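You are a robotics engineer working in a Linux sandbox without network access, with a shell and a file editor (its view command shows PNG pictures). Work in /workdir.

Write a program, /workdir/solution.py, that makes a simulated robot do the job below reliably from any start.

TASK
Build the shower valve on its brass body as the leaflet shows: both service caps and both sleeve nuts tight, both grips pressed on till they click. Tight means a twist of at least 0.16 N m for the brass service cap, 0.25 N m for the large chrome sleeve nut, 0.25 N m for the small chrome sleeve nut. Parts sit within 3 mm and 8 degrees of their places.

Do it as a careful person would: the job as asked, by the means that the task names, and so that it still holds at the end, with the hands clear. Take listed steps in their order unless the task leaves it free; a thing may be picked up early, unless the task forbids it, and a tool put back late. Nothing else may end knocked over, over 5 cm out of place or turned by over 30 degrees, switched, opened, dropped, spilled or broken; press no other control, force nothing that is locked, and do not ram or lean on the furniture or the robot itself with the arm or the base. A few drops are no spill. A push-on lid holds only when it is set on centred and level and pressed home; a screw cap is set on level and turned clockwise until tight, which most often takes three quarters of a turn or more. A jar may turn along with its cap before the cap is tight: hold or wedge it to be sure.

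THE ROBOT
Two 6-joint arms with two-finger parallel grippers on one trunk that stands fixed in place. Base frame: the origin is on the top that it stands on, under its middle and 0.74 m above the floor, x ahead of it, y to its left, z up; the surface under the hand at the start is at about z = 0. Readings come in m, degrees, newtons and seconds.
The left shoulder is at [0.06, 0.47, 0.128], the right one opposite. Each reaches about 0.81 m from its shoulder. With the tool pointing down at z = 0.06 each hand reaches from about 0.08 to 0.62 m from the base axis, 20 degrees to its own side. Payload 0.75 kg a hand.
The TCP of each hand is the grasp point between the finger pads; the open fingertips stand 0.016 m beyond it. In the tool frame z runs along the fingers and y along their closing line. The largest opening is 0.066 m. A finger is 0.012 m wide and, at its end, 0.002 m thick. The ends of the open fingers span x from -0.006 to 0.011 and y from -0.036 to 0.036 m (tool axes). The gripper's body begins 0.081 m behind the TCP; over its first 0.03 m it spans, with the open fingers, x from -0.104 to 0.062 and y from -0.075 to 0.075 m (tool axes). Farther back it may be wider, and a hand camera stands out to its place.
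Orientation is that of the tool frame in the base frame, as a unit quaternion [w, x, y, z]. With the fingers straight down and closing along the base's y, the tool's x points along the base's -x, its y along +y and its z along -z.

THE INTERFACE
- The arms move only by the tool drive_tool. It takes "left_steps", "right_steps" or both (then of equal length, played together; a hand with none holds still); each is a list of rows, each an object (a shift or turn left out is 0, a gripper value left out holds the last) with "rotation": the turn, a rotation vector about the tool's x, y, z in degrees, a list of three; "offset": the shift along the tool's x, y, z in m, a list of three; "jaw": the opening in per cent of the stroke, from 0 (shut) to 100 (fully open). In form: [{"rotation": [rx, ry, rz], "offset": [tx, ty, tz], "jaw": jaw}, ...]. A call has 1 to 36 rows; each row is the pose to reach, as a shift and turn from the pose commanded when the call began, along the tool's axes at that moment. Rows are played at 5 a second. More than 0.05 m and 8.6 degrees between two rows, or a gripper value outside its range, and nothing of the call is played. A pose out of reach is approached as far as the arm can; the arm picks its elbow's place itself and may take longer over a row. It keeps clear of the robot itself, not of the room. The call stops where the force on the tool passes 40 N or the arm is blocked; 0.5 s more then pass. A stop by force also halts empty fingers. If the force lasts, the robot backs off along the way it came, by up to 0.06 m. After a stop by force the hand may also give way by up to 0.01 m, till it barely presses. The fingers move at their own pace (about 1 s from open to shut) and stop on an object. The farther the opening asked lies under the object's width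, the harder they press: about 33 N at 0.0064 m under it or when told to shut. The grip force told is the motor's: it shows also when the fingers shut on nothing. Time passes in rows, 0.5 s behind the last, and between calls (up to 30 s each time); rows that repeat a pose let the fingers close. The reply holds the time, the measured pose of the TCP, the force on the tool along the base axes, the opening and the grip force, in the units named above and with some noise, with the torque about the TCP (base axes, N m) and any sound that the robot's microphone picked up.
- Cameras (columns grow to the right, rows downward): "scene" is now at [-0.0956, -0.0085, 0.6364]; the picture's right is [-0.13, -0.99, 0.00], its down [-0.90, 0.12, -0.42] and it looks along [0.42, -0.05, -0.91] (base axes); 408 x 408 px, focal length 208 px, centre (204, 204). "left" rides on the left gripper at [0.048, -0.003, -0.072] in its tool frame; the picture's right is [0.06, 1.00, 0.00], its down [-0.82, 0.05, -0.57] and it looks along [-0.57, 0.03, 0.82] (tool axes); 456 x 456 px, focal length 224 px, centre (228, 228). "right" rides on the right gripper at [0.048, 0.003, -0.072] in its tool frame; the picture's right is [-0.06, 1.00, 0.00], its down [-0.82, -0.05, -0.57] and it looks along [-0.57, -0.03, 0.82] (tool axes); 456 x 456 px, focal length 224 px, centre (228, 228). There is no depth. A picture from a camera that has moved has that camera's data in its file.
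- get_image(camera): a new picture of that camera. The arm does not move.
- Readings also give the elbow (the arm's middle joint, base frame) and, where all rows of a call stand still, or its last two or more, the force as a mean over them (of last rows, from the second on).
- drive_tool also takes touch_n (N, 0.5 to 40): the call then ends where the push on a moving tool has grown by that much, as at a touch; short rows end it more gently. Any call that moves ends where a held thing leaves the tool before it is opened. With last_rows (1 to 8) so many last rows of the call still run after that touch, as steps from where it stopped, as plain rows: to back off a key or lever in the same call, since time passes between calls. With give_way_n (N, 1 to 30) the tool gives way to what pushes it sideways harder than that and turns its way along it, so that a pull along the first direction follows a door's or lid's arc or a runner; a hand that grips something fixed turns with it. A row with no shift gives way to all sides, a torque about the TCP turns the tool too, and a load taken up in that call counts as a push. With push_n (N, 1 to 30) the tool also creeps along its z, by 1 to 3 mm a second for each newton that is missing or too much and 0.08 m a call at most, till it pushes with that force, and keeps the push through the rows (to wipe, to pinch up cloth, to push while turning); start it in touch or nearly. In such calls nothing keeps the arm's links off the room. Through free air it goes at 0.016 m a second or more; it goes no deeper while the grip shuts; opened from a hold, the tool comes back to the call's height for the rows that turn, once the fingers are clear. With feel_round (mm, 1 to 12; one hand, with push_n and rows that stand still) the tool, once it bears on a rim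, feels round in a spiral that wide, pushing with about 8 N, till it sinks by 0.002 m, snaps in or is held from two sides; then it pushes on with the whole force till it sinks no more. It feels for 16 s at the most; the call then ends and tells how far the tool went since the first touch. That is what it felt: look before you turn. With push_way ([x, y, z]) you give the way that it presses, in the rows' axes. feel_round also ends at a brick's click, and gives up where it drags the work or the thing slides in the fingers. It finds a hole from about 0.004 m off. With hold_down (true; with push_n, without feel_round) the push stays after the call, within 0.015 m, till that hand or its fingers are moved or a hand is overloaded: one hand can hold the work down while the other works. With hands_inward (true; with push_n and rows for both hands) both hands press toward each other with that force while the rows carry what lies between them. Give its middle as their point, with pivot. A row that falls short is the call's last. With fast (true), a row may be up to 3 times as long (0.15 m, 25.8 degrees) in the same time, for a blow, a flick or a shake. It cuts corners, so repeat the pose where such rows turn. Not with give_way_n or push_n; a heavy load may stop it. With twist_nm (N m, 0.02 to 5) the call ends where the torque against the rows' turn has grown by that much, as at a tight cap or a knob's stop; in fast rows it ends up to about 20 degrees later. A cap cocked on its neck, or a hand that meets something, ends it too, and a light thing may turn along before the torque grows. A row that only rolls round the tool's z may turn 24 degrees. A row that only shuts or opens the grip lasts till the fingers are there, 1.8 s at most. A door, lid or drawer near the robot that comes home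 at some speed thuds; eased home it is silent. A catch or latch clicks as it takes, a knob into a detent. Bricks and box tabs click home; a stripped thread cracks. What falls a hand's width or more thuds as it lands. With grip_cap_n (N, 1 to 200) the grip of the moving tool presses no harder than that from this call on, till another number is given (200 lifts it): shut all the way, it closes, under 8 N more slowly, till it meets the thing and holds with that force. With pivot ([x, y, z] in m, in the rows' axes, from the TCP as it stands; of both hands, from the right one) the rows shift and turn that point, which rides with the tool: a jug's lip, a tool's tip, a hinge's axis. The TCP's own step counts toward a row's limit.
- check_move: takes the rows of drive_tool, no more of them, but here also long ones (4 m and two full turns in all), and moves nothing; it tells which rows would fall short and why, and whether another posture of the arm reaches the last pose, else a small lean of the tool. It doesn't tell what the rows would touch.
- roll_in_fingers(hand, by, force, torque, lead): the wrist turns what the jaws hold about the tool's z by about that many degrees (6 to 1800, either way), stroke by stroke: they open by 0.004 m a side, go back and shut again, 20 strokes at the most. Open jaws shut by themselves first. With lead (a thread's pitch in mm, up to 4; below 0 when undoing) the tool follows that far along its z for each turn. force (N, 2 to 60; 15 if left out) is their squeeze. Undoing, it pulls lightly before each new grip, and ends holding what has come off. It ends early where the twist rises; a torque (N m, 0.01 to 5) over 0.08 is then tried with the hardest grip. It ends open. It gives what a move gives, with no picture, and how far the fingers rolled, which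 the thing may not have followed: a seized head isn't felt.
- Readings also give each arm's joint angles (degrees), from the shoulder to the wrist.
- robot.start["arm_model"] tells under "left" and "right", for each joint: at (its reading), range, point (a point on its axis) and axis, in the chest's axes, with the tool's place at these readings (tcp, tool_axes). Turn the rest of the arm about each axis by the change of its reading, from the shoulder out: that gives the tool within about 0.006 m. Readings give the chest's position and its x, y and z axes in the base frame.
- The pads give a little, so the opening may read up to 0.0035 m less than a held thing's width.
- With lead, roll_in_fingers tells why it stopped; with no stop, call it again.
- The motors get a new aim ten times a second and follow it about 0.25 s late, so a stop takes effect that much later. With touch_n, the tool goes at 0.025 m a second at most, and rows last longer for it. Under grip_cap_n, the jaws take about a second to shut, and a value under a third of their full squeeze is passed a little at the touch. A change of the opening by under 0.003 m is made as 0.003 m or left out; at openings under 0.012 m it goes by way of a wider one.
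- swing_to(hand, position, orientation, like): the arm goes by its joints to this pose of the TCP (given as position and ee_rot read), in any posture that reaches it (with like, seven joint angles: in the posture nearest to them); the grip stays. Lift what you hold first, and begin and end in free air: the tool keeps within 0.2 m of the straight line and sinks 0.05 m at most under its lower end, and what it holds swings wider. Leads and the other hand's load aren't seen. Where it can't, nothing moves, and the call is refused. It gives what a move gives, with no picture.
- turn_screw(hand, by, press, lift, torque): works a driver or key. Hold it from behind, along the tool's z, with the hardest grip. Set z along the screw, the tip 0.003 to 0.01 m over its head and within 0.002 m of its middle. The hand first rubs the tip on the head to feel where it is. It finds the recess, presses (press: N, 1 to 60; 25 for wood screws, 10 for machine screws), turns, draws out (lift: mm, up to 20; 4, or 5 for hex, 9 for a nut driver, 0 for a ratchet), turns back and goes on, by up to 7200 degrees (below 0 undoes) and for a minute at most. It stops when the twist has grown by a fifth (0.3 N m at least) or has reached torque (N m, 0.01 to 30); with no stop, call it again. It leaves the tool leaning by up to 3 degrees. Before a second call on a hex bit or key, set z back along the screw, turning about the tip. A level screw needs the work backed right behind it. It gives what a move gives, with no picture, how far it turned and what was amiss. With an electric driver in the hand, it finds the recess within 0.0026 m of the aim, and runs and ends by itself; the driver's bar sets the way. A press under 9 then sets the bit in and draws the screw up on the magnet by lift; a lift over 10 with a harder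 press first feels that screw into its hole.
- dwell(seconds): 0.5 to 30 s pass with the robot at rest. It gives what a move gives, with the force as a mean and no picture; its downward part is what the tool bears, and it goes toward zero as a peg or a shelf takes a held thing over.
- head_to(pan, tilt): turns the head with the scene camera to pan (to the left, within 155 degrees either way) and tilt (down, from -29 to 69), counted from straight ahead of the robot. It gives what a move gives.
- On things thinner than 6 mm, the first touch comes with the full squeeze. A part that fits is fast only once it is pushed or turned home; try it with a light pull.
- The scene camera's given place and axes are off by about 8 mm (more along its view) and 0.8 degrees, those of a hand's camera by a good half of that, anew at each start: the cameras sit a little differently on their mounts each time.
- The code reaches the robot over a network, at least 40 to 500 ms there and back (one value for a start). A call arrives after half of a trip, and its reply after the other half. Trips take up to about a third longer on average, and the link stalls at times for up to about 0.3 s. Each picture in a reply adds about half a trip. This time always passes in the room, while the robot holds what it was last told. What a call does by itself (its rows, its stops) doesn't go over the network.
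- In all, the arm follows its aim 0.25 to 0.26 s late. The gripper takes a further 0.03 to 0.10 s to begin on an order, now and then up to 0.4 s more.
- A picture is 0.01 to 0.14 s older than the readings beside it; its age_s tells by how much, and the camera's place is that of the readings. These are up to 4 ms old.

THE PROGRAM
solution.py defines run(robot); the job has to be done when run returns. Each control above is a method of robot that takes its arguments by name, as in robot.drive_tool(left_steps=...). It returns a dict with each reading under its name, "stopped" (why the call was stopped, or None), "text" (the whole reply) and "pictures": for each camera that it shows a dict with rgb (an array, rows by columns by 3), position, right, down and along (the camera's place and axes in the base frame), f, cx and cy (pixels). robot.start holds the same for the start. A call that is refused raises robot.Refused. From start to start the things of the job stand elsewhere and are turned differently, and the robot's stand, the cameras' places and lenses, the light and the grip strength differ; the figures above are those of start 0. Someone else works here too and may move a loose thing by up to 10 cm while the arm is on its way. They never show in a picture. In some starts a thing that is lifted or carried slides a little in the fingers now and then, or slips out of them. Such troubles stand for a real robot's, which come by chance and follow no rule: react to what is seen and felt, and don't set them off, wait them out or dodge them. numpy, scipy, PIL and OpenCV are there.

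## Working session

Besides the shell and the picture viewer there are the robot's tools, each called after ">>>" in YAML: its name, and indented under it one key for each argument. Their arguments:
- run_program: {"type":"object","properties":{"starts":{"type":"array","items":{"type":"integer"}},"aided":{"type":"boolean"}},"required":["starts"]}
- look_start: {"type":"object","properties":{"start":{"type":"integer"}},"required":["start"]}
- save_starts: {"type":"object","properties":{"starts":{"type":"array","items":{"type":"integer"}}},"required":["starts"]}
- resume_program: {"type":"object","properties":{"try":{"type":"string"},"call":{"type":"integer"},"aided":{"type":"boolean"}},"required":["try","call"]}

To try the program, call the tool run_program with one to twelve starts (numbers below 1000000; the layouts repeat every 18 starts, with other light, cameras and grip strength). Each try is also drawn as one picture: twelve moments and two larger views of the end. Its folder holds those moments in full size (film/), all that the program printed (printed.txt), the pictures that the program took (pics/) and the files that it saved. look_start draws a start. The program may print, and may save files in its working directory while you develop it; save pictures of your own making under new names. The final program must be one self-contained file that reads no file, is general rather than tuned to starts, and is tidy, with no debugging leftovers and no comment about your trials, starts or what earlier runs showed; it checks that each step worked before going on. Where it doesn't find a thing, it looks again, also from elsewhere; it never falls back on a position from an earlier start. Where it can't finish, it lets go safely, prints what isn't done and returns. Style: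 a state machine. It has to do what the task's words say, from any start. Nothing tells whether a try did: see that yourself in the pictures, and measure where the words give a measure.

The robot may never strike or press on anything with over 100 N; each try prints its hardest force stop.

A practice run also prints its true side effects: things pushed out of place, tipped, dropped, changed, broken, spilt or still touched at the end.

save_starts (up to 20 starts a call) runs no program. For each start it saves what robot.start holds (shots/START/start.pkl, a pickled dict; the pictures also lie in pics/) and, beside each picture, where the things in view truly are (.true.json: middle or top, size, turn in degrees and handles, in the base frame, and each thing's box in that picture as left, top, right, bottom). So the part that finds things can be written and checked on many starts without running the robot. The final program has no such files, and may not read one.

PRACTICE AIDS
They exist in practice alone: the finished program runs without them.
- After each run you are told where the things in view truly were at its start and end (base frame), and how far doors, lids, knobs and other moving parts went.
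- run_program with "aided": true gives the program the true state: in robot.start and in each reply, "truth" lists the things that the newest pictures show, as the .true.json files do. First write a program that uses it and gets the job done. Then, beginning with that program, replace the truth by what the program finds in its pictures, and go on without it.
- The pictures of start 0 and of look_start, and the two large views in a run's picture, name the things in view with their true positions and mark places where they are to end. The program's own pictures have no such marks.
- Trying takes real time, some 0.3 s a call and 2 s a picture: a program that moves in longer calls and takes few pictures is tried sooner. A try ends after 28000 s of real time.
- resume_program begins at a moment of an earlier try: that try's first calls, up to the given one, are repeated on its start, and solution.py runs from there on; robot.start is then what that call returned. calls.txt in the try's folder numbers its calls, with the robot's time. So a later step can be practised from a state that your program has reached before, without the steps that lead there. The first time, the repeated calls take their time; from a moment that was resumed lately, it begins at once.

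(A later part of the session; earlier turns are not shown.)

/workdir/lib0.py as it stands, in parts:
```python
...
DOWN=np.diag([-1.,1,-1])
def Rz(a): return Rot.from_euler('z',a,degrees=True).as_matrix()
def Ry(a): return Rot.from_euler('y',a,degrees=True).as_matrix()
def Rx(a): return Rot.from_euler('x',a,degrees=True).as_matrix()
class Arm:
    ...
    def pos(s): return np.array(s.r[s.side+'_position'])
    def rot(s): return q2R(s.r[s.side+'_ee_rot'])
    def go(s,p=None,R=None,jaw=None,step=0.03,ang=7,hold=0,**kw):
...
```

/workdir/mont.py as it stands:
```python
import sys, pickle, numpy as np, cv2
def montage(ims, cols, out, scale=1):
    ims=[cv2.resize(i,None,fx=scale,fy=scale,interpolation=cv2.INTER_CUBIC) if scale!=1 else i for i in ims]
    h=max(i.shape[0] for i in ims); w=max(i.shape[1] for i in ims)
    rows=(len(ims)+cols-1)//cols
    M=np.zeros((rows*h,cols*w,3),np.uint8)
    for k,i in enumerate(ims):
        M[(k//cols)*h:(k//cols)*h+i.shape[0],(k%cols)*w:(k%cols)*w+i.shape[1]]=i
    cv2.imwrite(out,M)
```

```bash
cd /workdir; ls runs/004_start0/pics/*.png | xargs -n1 basename | tr '\n' ' '; python3 -c "
from mont import *
import glob
fs=sorted(glob.glob('runs/004_start0/pics/*.png'))[3:]
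ims=[cv2.imread(f)[::-1,::-1] for f in fs]
montage(ims[:12],4,'v/a.png',1)
montage(ims[12:],4,'v/b.png',1)
"
```

```text
000_left.png 000_right.png 000_scene.png 003_left.png 006_left.png 008_left.png 010_left.png 013_left.png 015_left.png 020_right.png 023_right.png 025_right.png 027_right.png 030_right.png 032_right.png 037_right.png 039_right.png 042_right.png 044_right.png 047_right.png 049_right.png 051_right.png 054_right.png 056_right.png 060_left.png 062_left.png 065_left.png 
```

View /workdir/v/a.png

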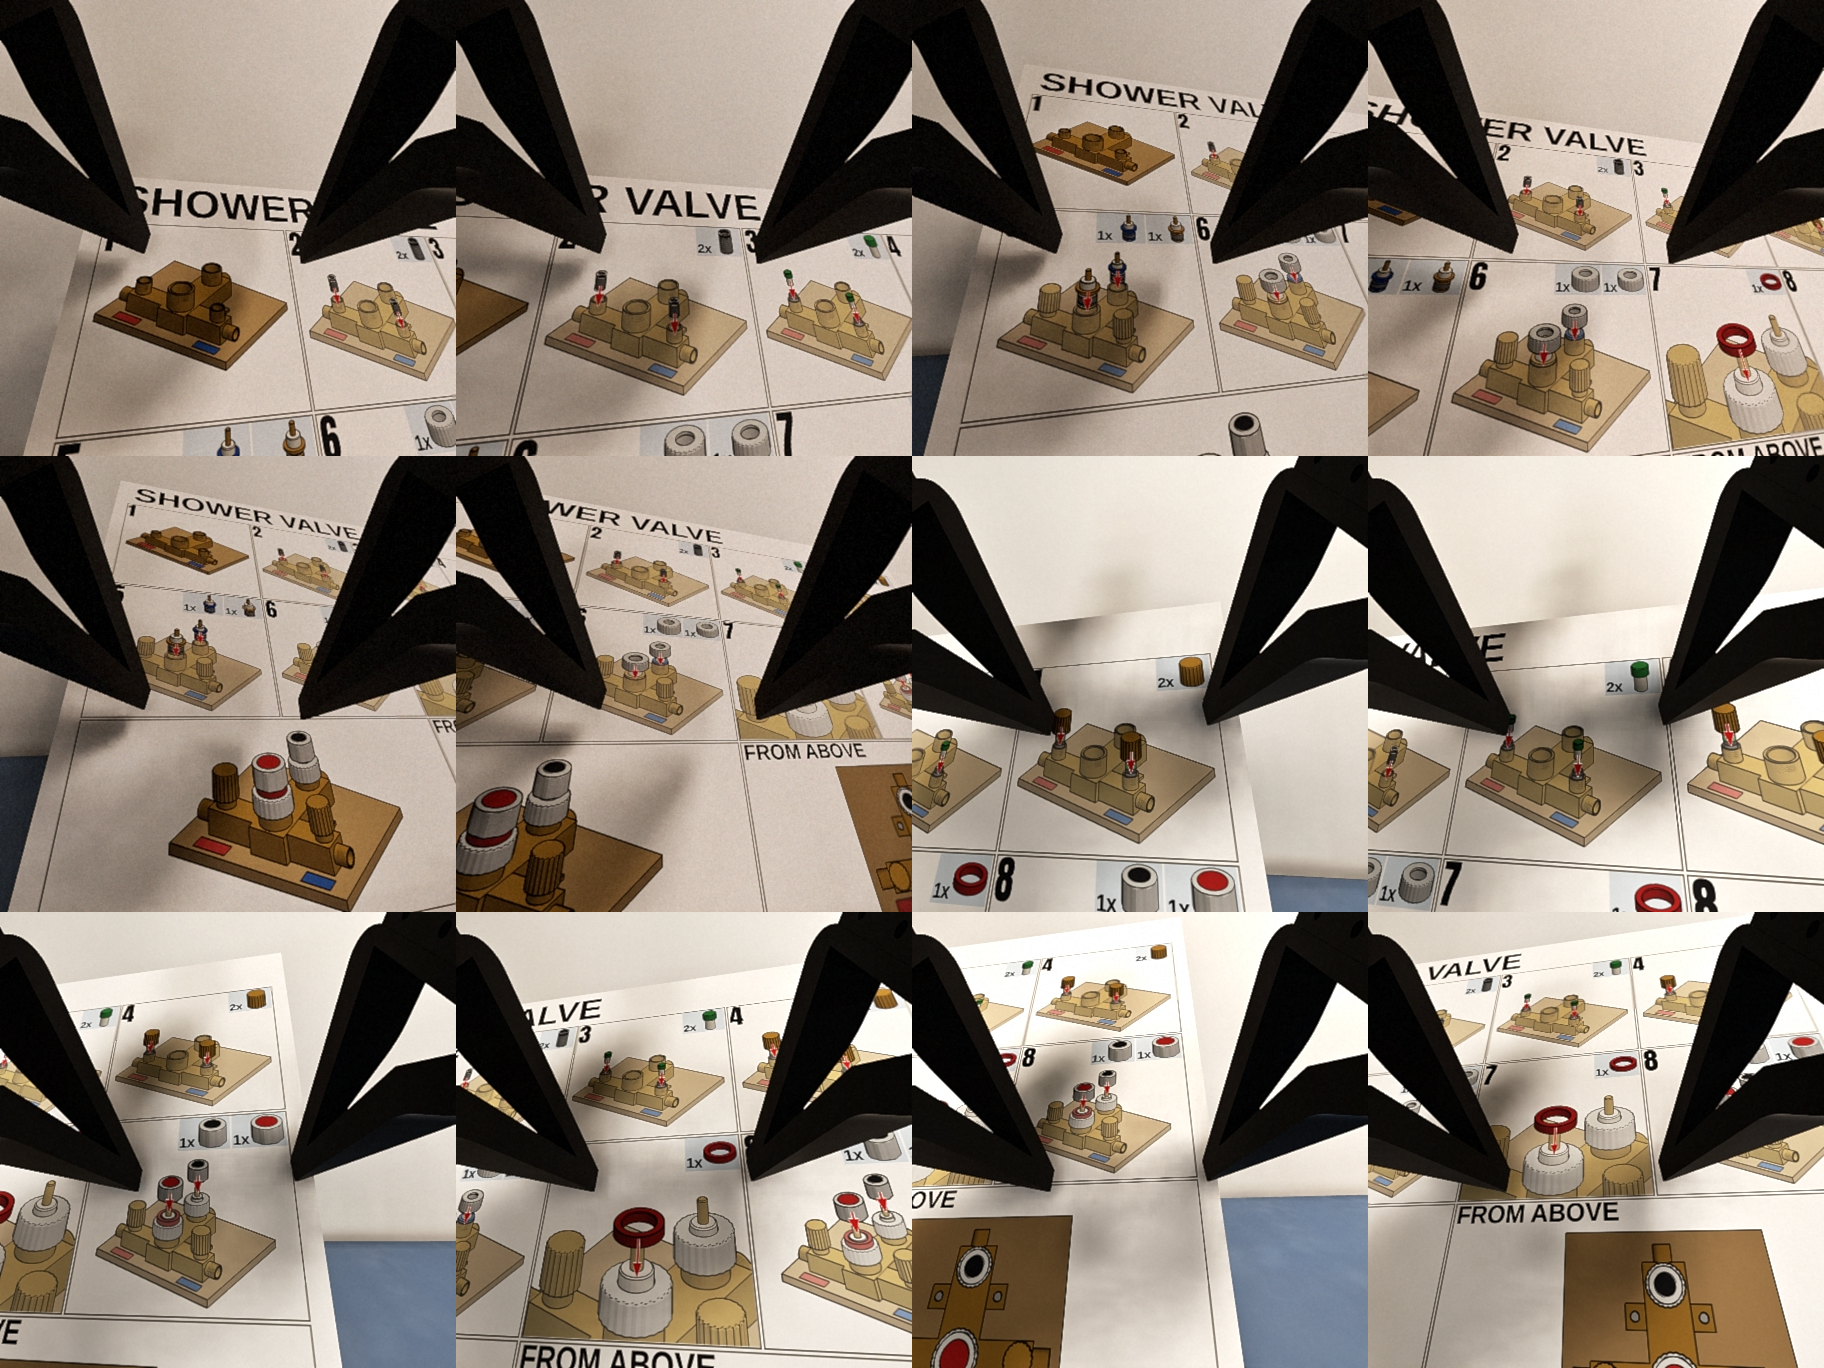

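View /workdir/v/b.png

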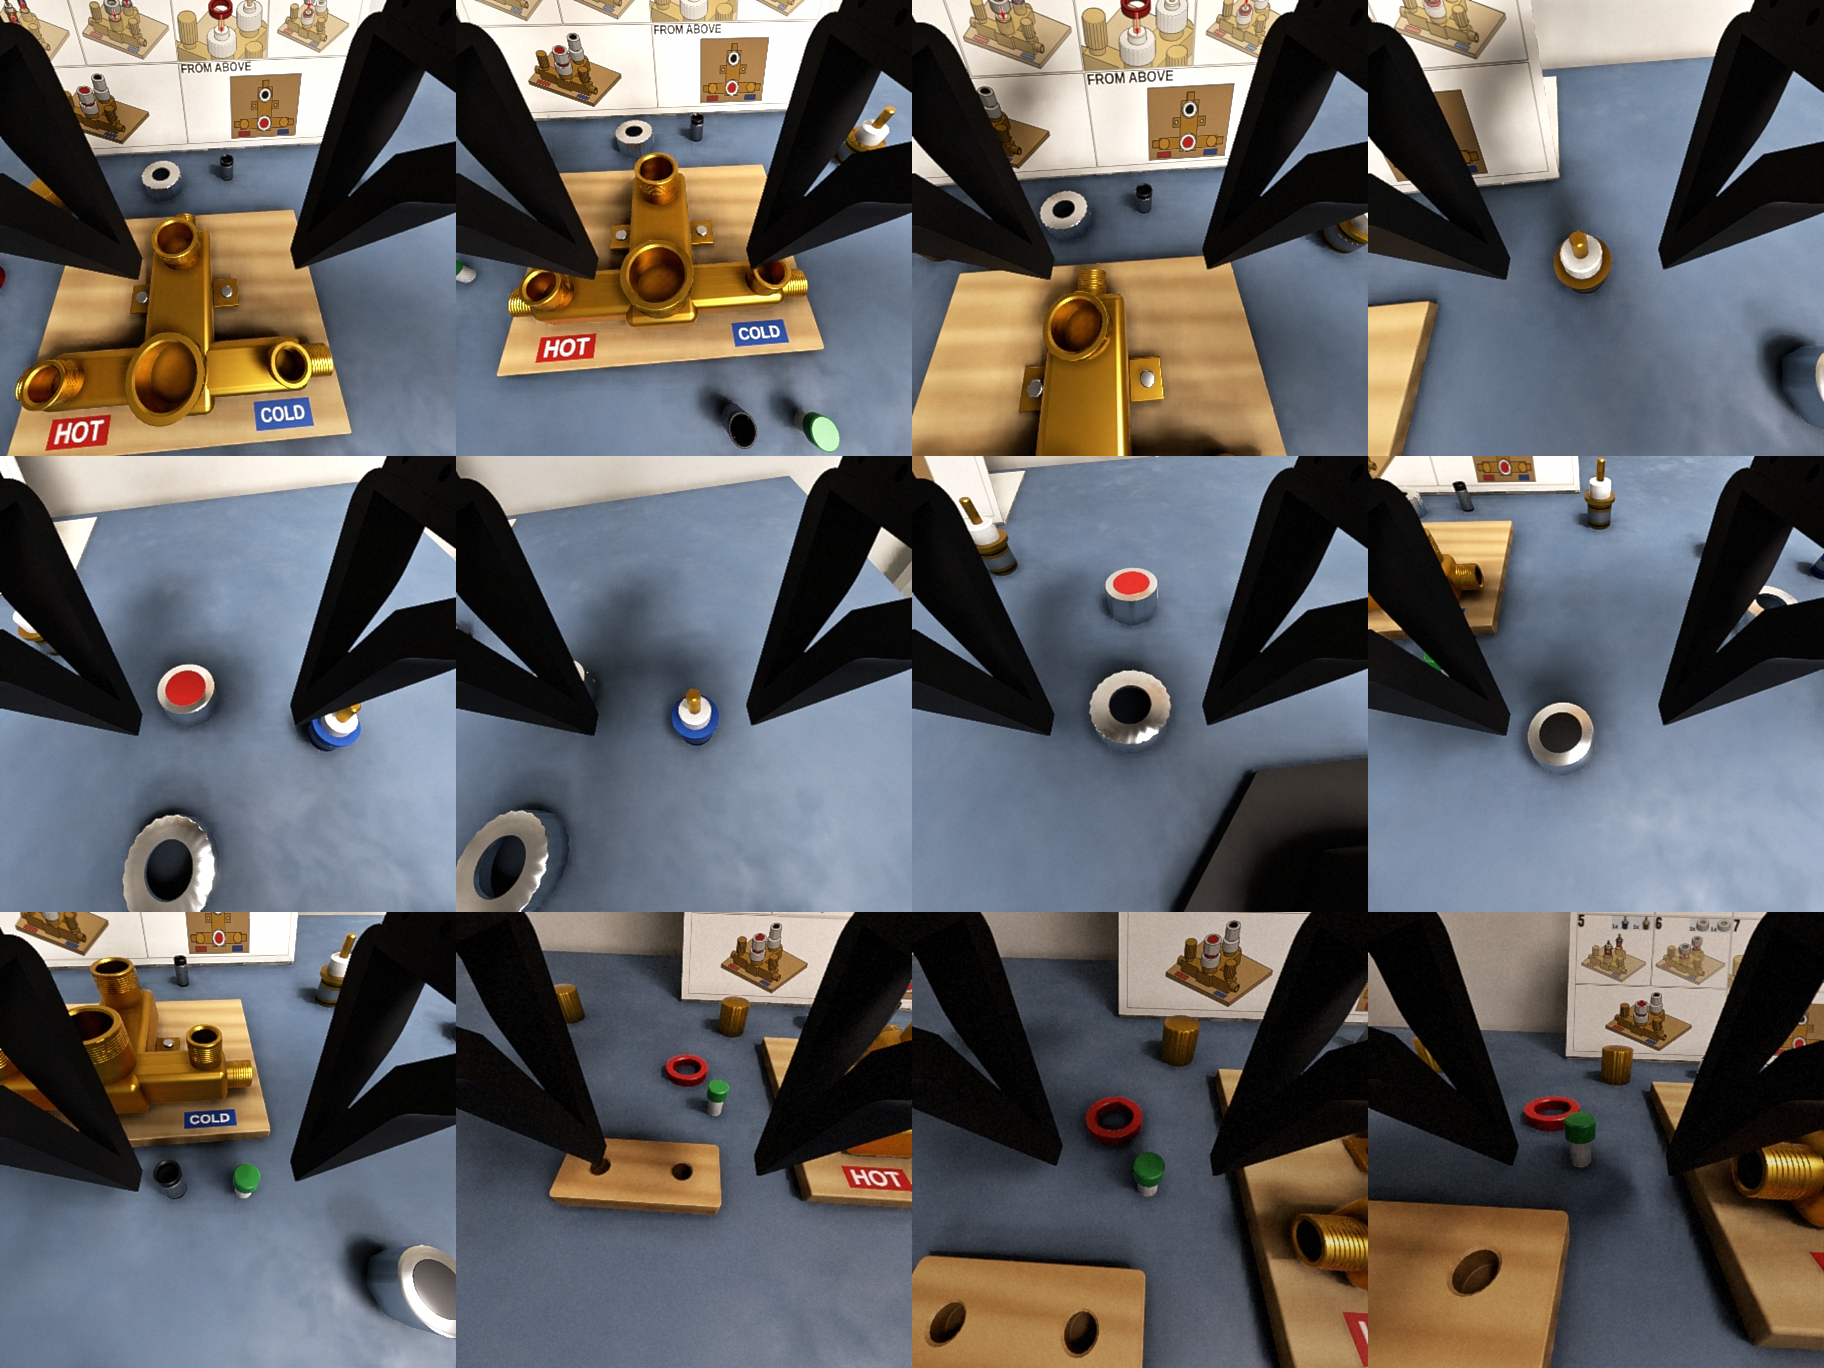

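```bash
cd /workdir
python3 -c "
from mont import *
ims=[cv2.imread(f'runs/004_start0/pics/{n}_right.png') for n in ('037','039')]
montage([ims[0][0:270]],1,'v/a.png',4)
montage([ims[1][60:330]],1,'v/b.png',4)
"
```

```text
(no output)
```

View /workdir/v/a.png

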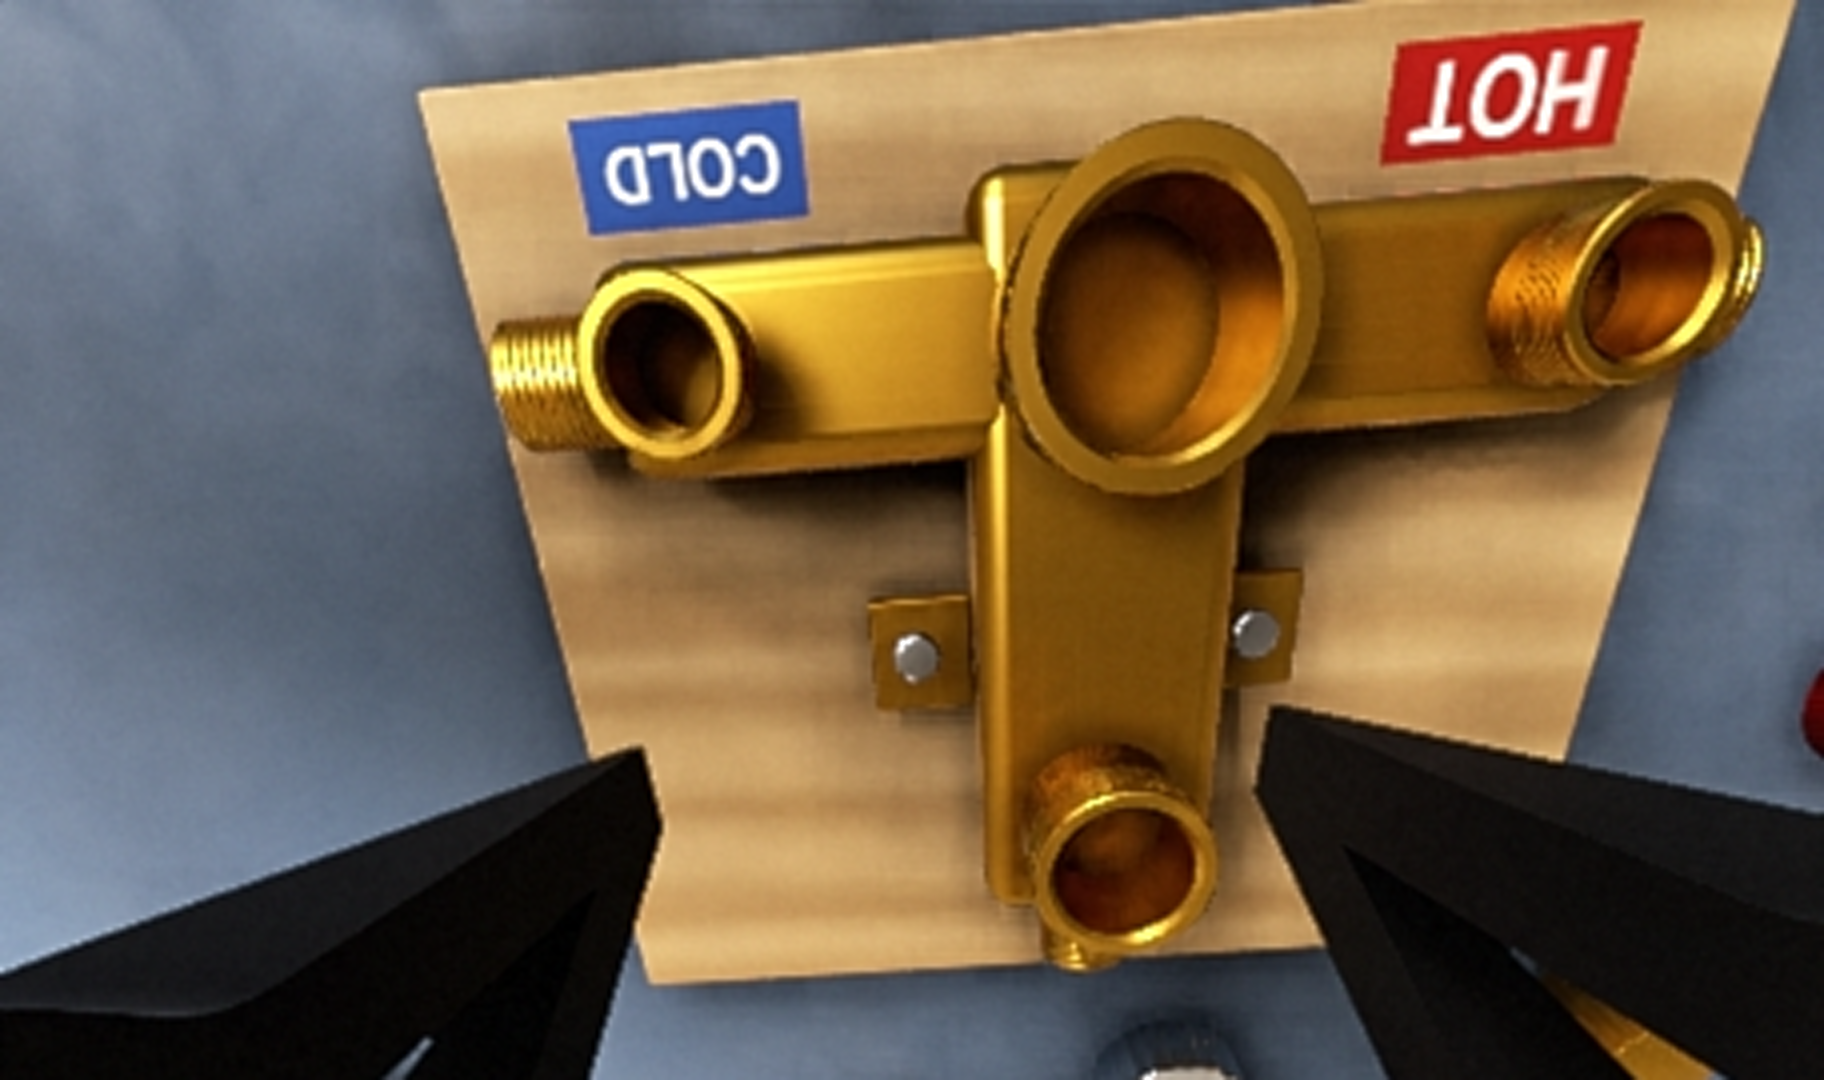

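View /workdir/v/b.png

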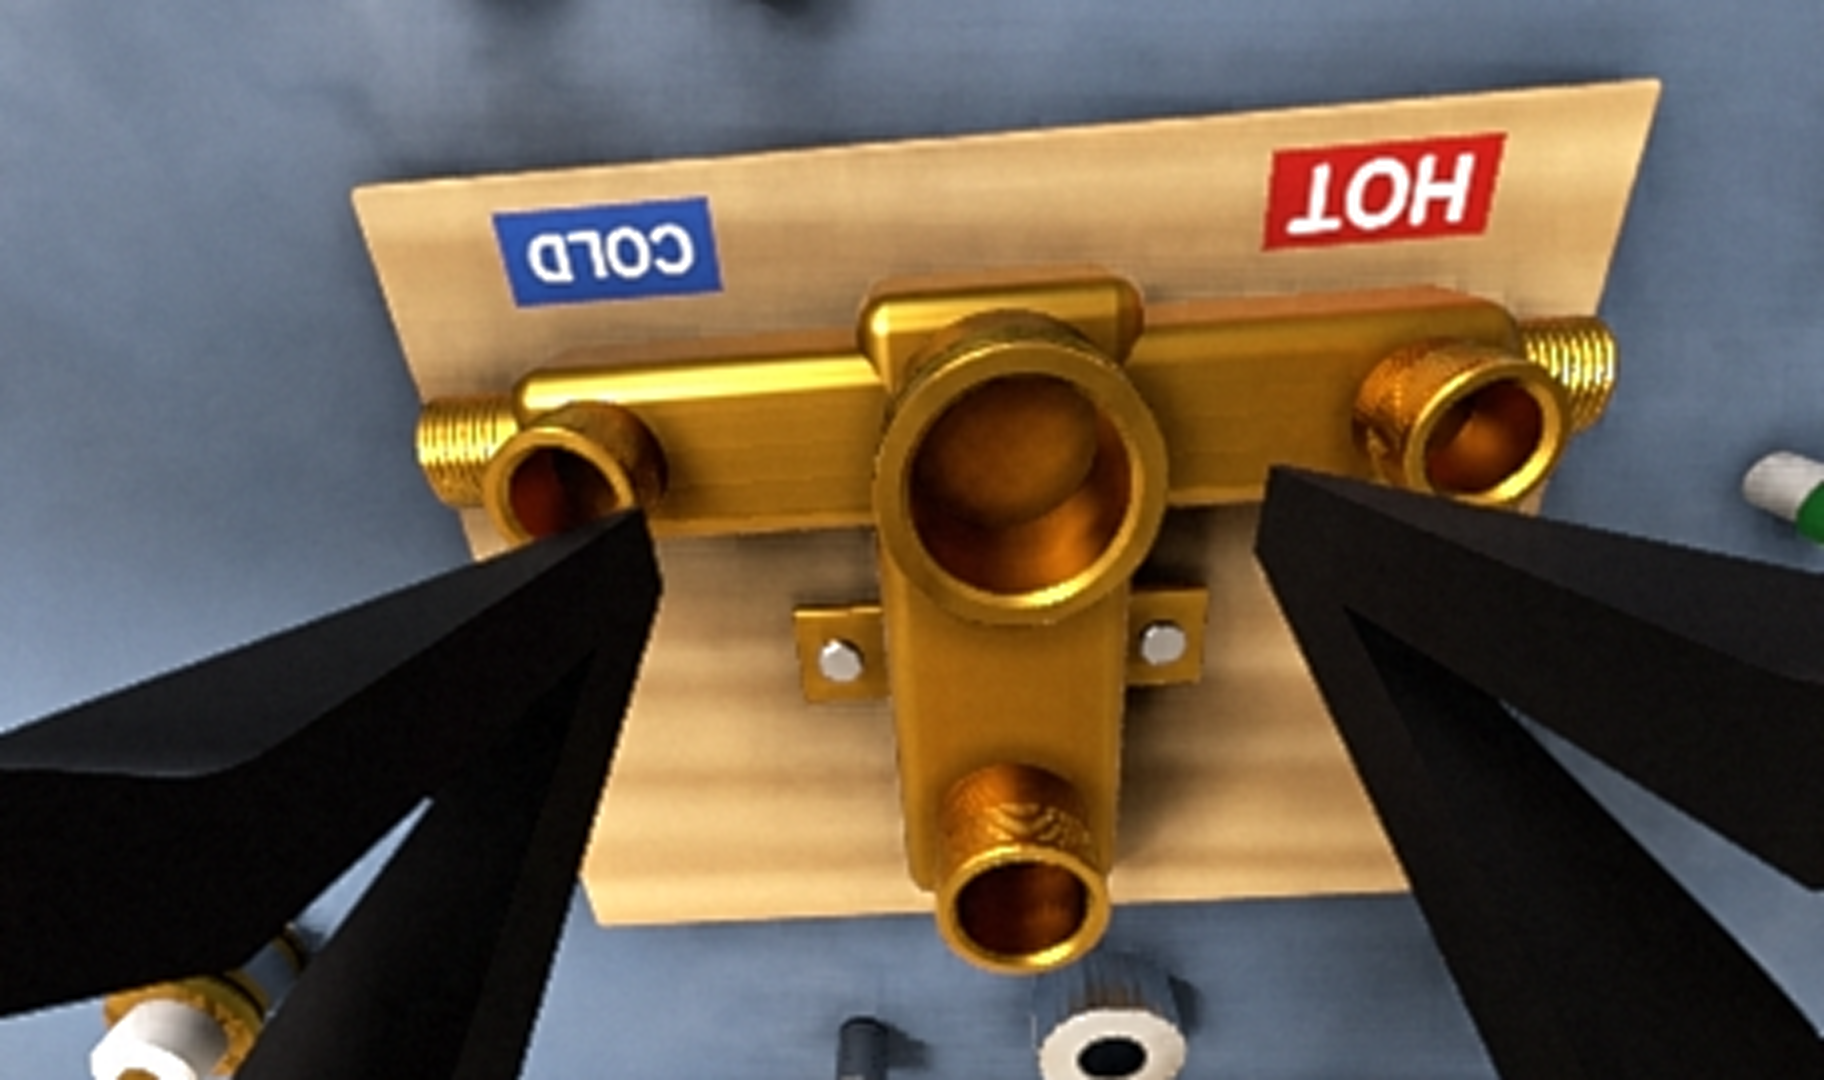

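```bash
cd /workdir; cat lib0.py > solution.py; cat >> solution.py <<'E'
def run(robot):
    log=[]
    def snap(A,tag):
        r=robot.get_image(camera=A.side); p=r['pictures'][A.side]
        log.append(dict(side=A.side,tag=tag,pic=p,r={k:v for k,v in A.r.items() if k!='pictures'},cmd=(A.p.copy(),A.R.copy())))
    L=Arm(robot,'left'); Ra=Arm(robot,'right')
    Ra.go([0.25,-0.35,0.24]); L.go([0.25,0.35,0.24])
    r=robot.get_image(camera='scene'); log.append(dict(side='scene',tag='scene',pic=r['pictures']['scene'])); print(r.keys())
    rng=np.random.default_rng(1)
    for A,sg in ((L,1),(Ra,-1)):
        for (x,y,z,yaw,pit,rol) in [(0.30,0.05,0.2,0,0,0),(0.32,0.03,0.16,0,10,0),(0.26,0.06,0.13,0,0,0),(0.26,0.06,0.13,-45,0,0),(0.30,0.08,0.14,-90,0,0),(0.33,0.08,0.15,-130,0,0),
                                    (0.28,0.03,0.14,40,0,0),(0.34,0.03,0.13,0,0,0),(0.25,0.0,0.12,0,-10,0),(0.30,0.14,0.12,-80,-10,0),(0.22,0.08,0.10,-30,-15,0),(0.33,0.20,0.16,-90,0,0),(0.40,0.10,0.18,-100,10,0),(0.3,0.1,0.26,-20,10,10),(0.15,0.05,0.12,0,0,0)]:
            A.go([x,sg*y,z],Rz(sg*yaw)@Ry(pit)@Rx(rol*sg)@DOWN,hold=2); snap(A,'body')
        A.go([0.28,sg*0.05,0.15],DOWN,hold=2); snap(A,'body')
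        for d in ([1,0,0],[1,0,0],[1,0,0],[-1,0,0],[-1,0,0],[-1,0,0],[0,1,0],[0,1,0],[0,1,0],[0,-1,0],[0,-1,0],[0,-1,0],[0,0,1],[0,0,1],[0,0,1],[0,0,-1],[0,0,-1],[0,0,-1]):
            A.go(A.p+np.array(d)*0.002,hold=1)
            print(A.side,d,(A.pos()-A.p)*1000,Rot.from_matrix(A.rot()@A.R.T).as_rotvec(degrees=True),A.r[A.side+'_force'])
            if sg==1: snap(A,'small')
        for j in (70,45,25,0):
            A.go(jaw=j,hold=5); snap(A,'jaw'); print(j,A.r[A.side+'_opening'],A.r[A.side+'_finger_force'])
        A.go([0.25,sg*0.35,0.24],jaw=100)
    pickle.dump(log,open('log.pkl','wb'))
E
```

```text
(no output)
```

>>> run_program:
  starts: [0,1,2]

```text
start 0: the program ran to its end; ended at 169 s after 139 calls; force stops 0; side effects: none; picture: runs/005_start0/film.png
truly, at the start (base frame, m): mesh strainer middle [0.458, -0.046, 0.015], turned 143.0 degrees; mesh strainer middle [0.175, -0.043, 0.015], turned -142.0 degrees; green check valve middle [0.287, 0.17, 0.014], turned 65.0 degrees; thermostat cartridge middle [0.406, -0.228, 0.033], turned -110.0 degrees; flow cartridge middle [0.276, -0.472, 0.029], turned 129.0 degrees; red stop ring middle [0.337, 0.196, 0.005], turned -92.0 degrees; brass service cap middle [0.428, 0.146, 0.017], turned -79.0 degrees; brass service cap middle [0.442, 0.349, 0.017], turned -107.0 degrees; large chrome sleeve nut middle [0.208, -0.358, 0.011], turned -17.0 degrees; temperature grip middle [0.319, -0.369, 0.014], turned 153.0 degrees; small chrome sleeve nut middle [0.447, 0.03, 0.011], turned 177.0 degrees; flow grip middle [0.105, -0.172, 0.014], turned -29.0 degrees; check valve holder middle [0.22, 0.22, 0.007], turned -90.0 degrees; leaflet middle [0.599, 0.0, 0.133], turned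 -90.0 degrees
truly, at the end (base frame, m): mesh strainer middle [0.458, -0.046, 0.015], turned 143.0 degrees; green check valve middle [0.169, -0.09, 0.014], turned 84.0 degrees; mesh strainer middle [0.175, -0.043, 0.015], turned -142.0 degrees; green check valve middle [0.287, 0.17, 0.014], turned 65.0 degrees; thermostat cartridge middle [0.406, -0.228, 0.033], turned -110.0 degrees; flow cartridge middle [0.276, -0.472, 0.029], turned 129.0 degrees; red stop ring middle [0.337, 0.196, 0.005], turned -92.0 degrees; brass service cap middle [0.428, 0.146, 0.017], turned -79.0 degrees; brass service cap middle [0.442, 0.349, 0.017], turned -107.0 degrees; large chrome sleeve nut middle [0.208, -0.358, 0.011], turned -17.0 degrees; temperature grip middle [0.319, -0.369, 0.014], turned 153.0 degrees; small chrome sleeve nut middle [0.447, 0.03, 0.011], turned 177.0 degrees; flow grip middle [0.105, -0.172, 0.014], turned -29.0 degrees; check valve holder middle [0.22, 0.22, 0.007], turned -90.0 degrees
38 -0.1146] [0.2, -0.3, 1.8]
left [-1, 0, 0] [1.4 0.2 0.6] [ 0.2292 -0.2292 -0.1146] [3.1, -4.5, 3.5]
left [0, 1, 0] [ 0.6 -0.3 -2.1] [ 0.4584 -0.1146 -0.1146] [3.6, -8.1, 2.5]
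left [0, 1, 0] [ 0.2 -0.8 -5.4] [ 0.6875  0.1146 -0.1146] [6.0, -11.0, 1.3]
left [0, 1, 0] [ 0.1 -0.7 -7.7] [ 1.0313  0.2292 -0.1146] [6.6, -12.9, 1.9]
left [0, -1, 0] [ 0.1  1.3 -7.5] [ 1.0313  0.2292 -0.1146] [3.3, -5.2, -0.9]
left [0, -1, 0] [ 0.9  1.8 -5. ] [ 0.573   0.     -0.1146] [-1.6, 4.2, -3.9]
left [0, -1, 0] [ 1.1  1.5 -1.6] [ 0.2292 -0.2292 -0.1146] [-3.5, 6.3, -2.6]
left [0, 0, 1] [ 0.5  1.6 -1.7] [ 0.3438 -0.1146 -0.1146] [-3.4, 6.7, -3.3]
left [0, 0, 1] [ 0.3  1.9 -3.1] [ 0.4584 -0.1146 -0.1146] [-2.4, 6.2, -3.5]
left [0, 0, 1] [ 0.5  1.4 -2.3] [ 0.2292 -0.1146 -0.1146] [-3.2, 7.1, -3.1]
left [0, 0, -1] [ 0.5  1.3 -0.2] [ 0.2292 -0.1146 -0.1146] [0.0, 0.6, 0.8]
left [0, 0, -1] [1.  0.8 1.3] [ 0.1146 -0.2292 -0.1146] [1.7, -2.3, 2.9]
left [0, 0, -1] [1.2 0.1 2.4] [ 0.     -0.3438 -0.1146] [2.5, -4.5, 3.1]
70 0.0461 0.1
45 0.0299 0.1
25 0.016 0.0
0 0.0 25.2
right [1, 0, 0] [-1.1 -1.   0.3] [-0.2292 -0.2292  0.    ] [-6.1, -11.0, -3.0]
right [1, 0, 0] [-1.6 -0.6  0.8] [-0.2292 -0.2292  0.1146] [-5.4, -10.5, -3.4]
right [1, 0, 0] [-1.6 -1.   0.8] [-0.2292 -0.2292  0.1146] [-6.5, -10.3, -2.9]
right [-1, 0, 0] [ 0.5 -0.9  0.8] [-0.2292 -0.2292  0.1146] [-2.6, -5.1, -1.0]
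right [-1, 0, 0] [ 2.1 -0.6  0.8] [-0.2292 -0.2292  0.    ] [-0.5, 0.1, 0.9]
right [-1, 0, 0] [1.8 0.8 0.3] [-0.2292 -0.2292  0.    ] [2.8, 5.7, 3.2]
right [0, 1, 0] [ 1.4 -1.   0.3] [-0.2292 -0.2292  0.    ] [-3.2, -7.1, -2.4]
right [0, 1, 0] [ 0.6 -1.3  0.9] [-0.1146 -0.3438  0.    ] [-5.2, -10.6, -3.7]
right [0, 1, 0] [ 1.2 -1.6  0.6] [-0.1146 -0.3438  0.    ] [-4.9, -10.9, -3.9]
right [0, -1, 0] [1.1 0.4 0.6] [-0.1146 -0.3438  0.    ] [0.3, 3.0, 2.1]
right [0, -1, 0] [ 0.3  1.  -2.2] [-0.4584 -0.1146  0.    ] [4.4, 7.7, 3.5]
right [0, -1, 0] [-0.3  1.9 -4.5] [-0.6875  0.      0.    ] [4.3, 9.9, 3.1]
right [0, 0, 1] [-0.3  1.9 -6.5] [-0.6875  0.      0.    ] [3.9, 7.7, -0.7]
right [0, 0, 1] [-0.8  1.  -8.4] [-0.9167  0.1146  0.    ] [1.1, 3.4, -3.2]
right [0, 0, 1] [-1.4  0.2 -9.5] [-1.2605  0.3438  0.    ] [-0.2, -1.0, -4.6]
right [0, 0, -1] [-1.3  0.3 -7.1] [-1.1459  0.2292  0.    ] [1.8, 2.7, -1.9]
right [0, 0, -1] [-0.8  1.  -4.9] [-0.9167  0.1146  0.    ] [3.4, 7.2, 1.4]
right [0, 0, -1] [-0.3  1.6 -3.3] [-0.6875  0.      0.    ] [5.9, 10.3, 3.2]
70 0.0461 0.0
45 0.0299 0.1
25 0.017 0.0
0 0.0 25.9

start 1: the program ran to its end; ended at 201 s after 139 calls; force stops 0; side effects: none; picture: runs/005_start1/film.png
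truly, at the start (base frame, m): mesh strainer middle [0.35, 0.331, 0.015], turned -165.0 degrees; green check valve middle [0.449, 0.327, 0.014], turned -89.0 degrees; mesh strainer middle [0.397, 0.325, 0.015], turned 117.0 degrees; green check valve middle [0.338, 0.254, 0.014], turned -116.0 degrees; thermostat cartridge middle [0.368, -0.144, 0.033], turned 9.0 degrees; flow cartridge middle [0.129, -0.099, 0.029], turned 126.0 degrees; red stop ring middle [0.177, 0.155, 0.005], turned 14.0 degrees; brass service cap middle [0.147, 0.339, 0.017], turned 14.0 degrees; brass service cap middle [0.484, 0.178, 0.017], turned 87.0 degrees; large chrome sleeve nut middle [0.474, -0.096, 0.011], turned 127.0 degrees; temperature grip middle [0.375, -0.26, 0.014], turned -107.0 degrees; small chrome sleeve nut middle [0.192, 0.085, 0.011], turned 38.0 degrees; flow grip middle [0.39, -0.381, 0.014], turned -178.0 degrees; check valve holder middle [0.27, 0.27, 0.007], turned -90.0 degrees; leaflet middle [0.645, 0.026, 0.133], turned -87.0 degrees
truly, at the end (base frame, m): mesh strainer middle [0.397, 0.325, 0.015], turned 117.0 degrees; green check valve middle [0.338, 0.254, 0.014], turned -116.0 degrees; thermostat cartridge middle [0.368, -0.144, 0.033], turned 9.0 degrees; flow cartridge middle [0.129, -0.099, 0.029], turned 126.0 degrees; red stop ring middle [0.177, 0.155, 0.005], turned 14.0 degrees; brass service cap middle [0.147, 0.339, 0.017], turned 14.0 degrees; brass service cap middle [0.484, 0.178, 0.017], turned 87.0 degrees; large chrome sleeve nut middle [0.474, -0.096, 0.011], turned 127.0 degrees; temperature grip middle [0.375, -0.26, 0.014], turned -107.0 degrees; small chrome sleeve nut middle [0.192, 0.085, 0.011], turned 38.0 degrees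; flow grip middle [0.39, -0.381, 0.014], turned -178.0 degrees; check valve holder middle [0.27, 0.27, 0.007], turned -90.0 degrees
1, 0, 0] [ 4.3 -0.5  0.3] [0. 0. 0.] [-0.1, -0.9, 1.0]
left [-1, 0, 0] [ 4.5 -1.2 -0.2] [-0.0003  0.1146 -0.0011] [2.3, -5.9, 3.8]
left [0, 1, 0] [ 4.  -2.3 -1.8] [ 0.2285  0.2298 -0.    ] [5.0, -7.9, 4.6]
left [0, 1, 0] [ 3.  -2.9 -5.4] [ 0.5727  0.4589 -0.1134] [6.9, -10.3, 3.2]
left [0, 1, 0] [ 2.  -3.  -8.4] [0.8003 0.5753 0.0023] [7.9, -13.2, 2.1]
left [0, -1, 0] [ 2.  -0.9 -8.2] [0.8003 0.5753 0.0023] [2.9, -5.5, -0.6]
left [0, -1, 0] [ 2.2  0.6 -6.9] [0.6861 0.4604 0.0023] [-2.4, 4.7, -4.5]
left [0, -1, 0] [ 2.6  1.  -3.1] [0.3419 0.2313 0.1157] [-4.5, 8.5, -4.3]
left [0, 0, 1] [ 2.5  1.1 -3.7] [0.3415 0.3459 0.1146] [-3.5, 7.5, -5.1]
left [0, 0, 1] [ 2.4  1.  -4.1] [0.3415 0.3459 0.1146] [-2.8, 7.6, -5.0]
left [0, 0, 1] [ 2.   0.8 -5. ] [0.4573 0.3451 0.0011] [-3.0, 6.6, -4.6]
left [0, 0, -1] [ 2.   0.5 -2.4] [ 0.3427  0.3448 -0.    ] [-2.1, 3.8, -1.0]
left [0, 0, -1] [ 2.6 -0.8 -0.2] [-0.0003  0.1146 -0.0011] [1.8, -2.6, 3.5]
left [0, 0, -1] [ 2.8 -1.2  1.6] [0. 0. 0.] [0.9, -0.6, 3.7]
70 0.0459 0.0
45 0.0301 0.0
25 0.0161 0.0
0 0.0 22.7
right [1, 0, 0] [-1.  -1.4  3.6] [ 0.     -0.3438 -0.1146] [-6.5, -10.7, -4.0]
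right [1, 0, 0] [-1.  -1.4  2.7] [ 0.     -0.2292 -0.1146] [-6.6, -9.1, -3.7]
right [1, 0, 0] [-1.  -1.6  2.8] [ 0.     -0.2292 -0.1146] [-5.9, -10.8, -3.4]
right [-1, 0, 0] [ 0.5 -1.   3. ] [ 0.     -0.2292  0.    ] [-3.0, -5.5, -1.2]
right [-1, 0, 0] [ 1.2 -0.6  2.9] [ 0.     -0.2292  0.    ] [1.8, 2.1, 2.2]
right [-1, 0, 0] [0.9 0.3 1.5] [-0.1146 -0.2292  0.    ] [3.0, 5.2, 3.3]
right [0, 1, 0] [ 0.5 -1.5  1.3] [-0.1146 -0.2292  0.    ] [-3.3, -8.6, -3.6]
right [0, 1, 0] [ 0.5 -1.8  2.1] [ 0.     -0.2292  0.    ] [-5.3, -10.5, -2.8]
right [0, 1, 0] [ 0.5 -1.8  2.1] [ 0.     -0.2292  0.    ] [-5.6, -11.1, -3.0]
right [0, -1, 0] [0.5 0.2 2.1] [ 0.     -0.2292  0.    ] [1.0, 2.3, 3.1]
right [0, -1, 0] [-0.1  0.7 -0.6] [-0.3438  0.      0.    ] [3.7, 7.0, 3.2]
right [0, -1, 0] [-0.3  1.3 -2.9] [-0.573   0.1146 -0.1146] [4.1, 10.8, 3.1]
right [0, 0, 1] [-0.4  1.1 -4.9] [-0.573   0.1146 -0.1146] [3.1, 7.6, 0.2]
right [0, 0, 1] [-0.7  0.  -6.7] [-0.8021  0.2292 -0.1146] [1.0, 2.7, -2.4]
right [0, 0, 1] [-1.2 -0.4 -7.8] [-1.0313  0.3438 -0.1146] [-0.9, -2.0, -5.1]
right [0, 0, -1] [-1.1 -0.3 -5.4] [-1.0313  0.3438 -0.1146] [0.5, 2.2, -1.3]
right [0, 0, -1] [-0.3  0.7 -3.2] [-0.573   0.1146 -0.1146] [4.1, 7.1, 1.2]
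right [0, 0, -1] [-0.7  0.7 -3.5] [-0.573   0.1146 -0.1146] [5.2, 10.7, 2.7]
70 0.0459 0.1
45 0.0301 0.2
25 0.017 0.1
0 0.0 22.6

start 2: the program ran to its end; ended at 171 s after 139 calls; force stops 0; side effects: none; picture: runs/005_start2/film.png
truly, at the start (base frame, m): mesh strainer middle [0.438, 0.126, 0.015], turned -104.0 degrees; mesh strainer middle [0.164, 0.151, 0.015], turned -87.0 degrees; green check valve middle [0.325, 0.417, 0.014], turned 136.0 degrees; thermostat cartridge middle [0.426, 0.055, 0.033], turned -178.0 degrees; flow cartridge middle [0.183, -0.332, 0.029], turned -46.0 degrees; red stop ring middle [0.315, 0.231, 0.005], turned 26.0 degrees; brass service cap middle [0.142, 0.272, 0.017], turned 62.0 degrees; brass service cap middle [0.474, 0.225, 0.017], turned -39.0 degrees; large chrome sleeve nut middle [0.301, -0.186, 0.011], turned -146.0 degrees; temperature grip middle [0.451, -0.306, 0.014], turned 159.0 degrees; small chrome sleeve nut middle [0.358, -0.309, 0.011], turned 145.0 degrees; flow grip middle [0.293, -0.387, 0.014], turned 9.0 degrees; check valve holder middle [0.22, 0.22, 0.007], turned -90.0 degrees; leaflet middle [0.605, -0.076, 0.133], turned -91.0 degrees
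truly, at the end (base frame, m): green check valve middle [0.239, 0.133, 0.014], turned -54.0 degrees; mesh strainer middle [0.164, 0.151, 0.015], turned -87.0 degrees; thermostat cartridge middle [0.426, 0.055, 0.033], turned -178.0 degrees; flow cartridge middle [0.183, -0.332, 0.029], turned -46.0 degrees; red stop ring middle [0.315, 0.231, 0.005], turned 26.0 degrees; brass service cap middle [0.142, 0.272, 0.017], turned 62.0 degrees; brass service cap middle [0.474, 0.225, 0.017], turned -39.0 degrees; large chrome sleeve nut middle [0.301, -0.186, 0.011], turned -146.0 degrees; temperature grip middle [0.451, -0.306, 0.014], turned 159.0 degrees; small chrome sleeve nut middle [0.358, -0.309, 0.011], turned 145.0 degrees; flow grip middle [0.293, -0.387, 0.014], turned 9.0 degrees; check valve holder middle [0.22, 0.22, 0.007], turned -90.0 degrees
38  0.1146] [3.1, -5.4, 2.5]
left [-1, 0, 0] [ 1.9  0.7 -1.3] [ 0.3438 -0.2292  0.    ] [3.1, -6.3, 2.3]
left [0, 1, 0] [ 1.5 -0.5 -3. ] [ 0.573  -0.1146  0.    ] [4.5, -7.9, 3.2]
left [0, 1, 0] [ 0.6 -1.  -5.4] [0.9167 0.     0.    ] [5.1, -9.1, 2.0]
left [0, 1, 0] [ 1.  -1.1 -8.7] [1.1459 0.2292 0.    ] [7.3, -13.2, 1.6]
left [0, -1, 0] [ 1.   1.  -8.4] [1.1459 0.2292 0.    ] [-0.7, -0.6, -3.7]
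left [0, -1, 0] [ 1.2  2.5 -7.2] [1.0313 0.1146 0.    ] [-1.9, 2.8, -4.9]
left [0, -1, 0] [ 2.2  1.8 -3.5] [ 0.4584 -0.2292  0.    ] [-4.4, 7.0, -3.1]
left [0, 0, 1] [ 1.9  1.6 -3.7] [ 0.4584 -0.2292  0.    ] [-3.9, 6.1, -3.6]
left [0, 0, 1] [ 1.6  2.  -4.5] [ 0.573  -0.1146  0.    ] [-3.2, 6.2, -4.8]
left [0, 0, 1] [ 1.7  1.5 -4.2] [ 0.4584 -0.2292  0.    ] [-3.3, 5.3, -4.3]
left [0, 0, -1] [ 1.6  1.3 -2. ] [ 0.4584 -0.2292  0.    ] [-1.8, 3.6, -0.8]
left [0, 0, -1] [ 1.6  0.8 -0.1] [ 0.3438 -0.2292  0.    ] [1.0, 0.3, 1.6]
left [0, 0, -1] [1.9 0.3 1.3] [ 0.2292 -0.3438  0.    ] [2.8, -5.7, 2.5]
70 0.046 0.2
45 0.0299 0.1
25 0.0161 0.0
0 0.0 25.0
right [1, 0, 0] [-1.8 -1.3  1.7] [ 0.1146 -0.2292 -0.1146] [-5.3, -9.6, -4.0]
right [1, 0, 0] [-2.  -1.7  2.1] [ 0.1146 -0.2292  0.    ] [-5.0, -9.5, -3.2]
right [1, 0, 0] [-2.  -2.   1.4] [ 0.1146 -0.2292  0.    ] [-6.8, -11.1, -3.9]
right [-1, 0, 0] [ 0.1 -1.8  1.3] [ 0.1146 -0.2292  0.    ] [-0.9, -3.1, 0.5]
right [-1, 0, 0] [ 1.8 -1.7  1.3] [ 0.1146 -0.2292 -0.1146] [-0.9, -2.4, 0.2]
right [-1, 0, 0] [ 1.8 -0.5  1.2] [ 0.1146 -0.2292 -0.1146] [0.5, 0.7, 0.1]
right [0, 1, 0] [ 1.6 -2.3  1.2] [ 0.1146 -0.2292 -0.1146] [-1.5, -4.6, -1.5]
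right [0, 1, 0] [ 0.9 -3.   1.9] [ 0.1146 -0.2292 -0.1146] [-5.4, -10.8, -3.3]
right [0, 1, 0] [ 1.1 -3.   1.9] [ 0.1146 -0.2292 -0.2292] [-5.6, -11.4, -4.2]
right [0, -1, 0] [ 1.1 -1.   1.9] [ 0.1146 -0.2292 -0.1146] [1.1, 1.6, 2.0]
right [0, -1, 0] [ 0.6  0.  -0.5] [-0.1146 -0.1146 -0.1146] [4.2, 8.2, 3.8]
right [0, -1, 0] [-0.1  0.5 -3.2] [-0.3438  0.1146 -0.1146] [5.8, 10.5, 2.8]
right [0, 0, 1] [-0.1  0.4 -5.1] [-0.3438  0.1146 -0.1146] [3.8, 8.2, 0.0]
right [0, 0, 1] [-0.6 -0.6 -6.6] [-0.6875  0.3438 -0.1146] [0.0, 1.5, -3.5]
right [0, 0, 1] [-0.7 -1.1 -7.8] [-0.9167  0.3438 -0.1146] [-0.9, -2.3, -5.6]
right [0, 0, -1] [-0.6 -1.  -5.4] [-0.8021  0.3438 -0.1146] [-0.7, -2.1, -4.3]
right [0, 0, -1] [-0.2  0.2 -3.1] [-0.4584  0.1146 -0.1146] [3.5, 7.4, 0.7]
right [0, 0, -1] [ 0.2  0.6 -2. ] [-0.3438  0.     -0.1146] [5.7, 9.3, 3.6]
70 0.046 0.1
45 0.0299 0.0
25 0.0161 0.0
0 0.0 24.8
```

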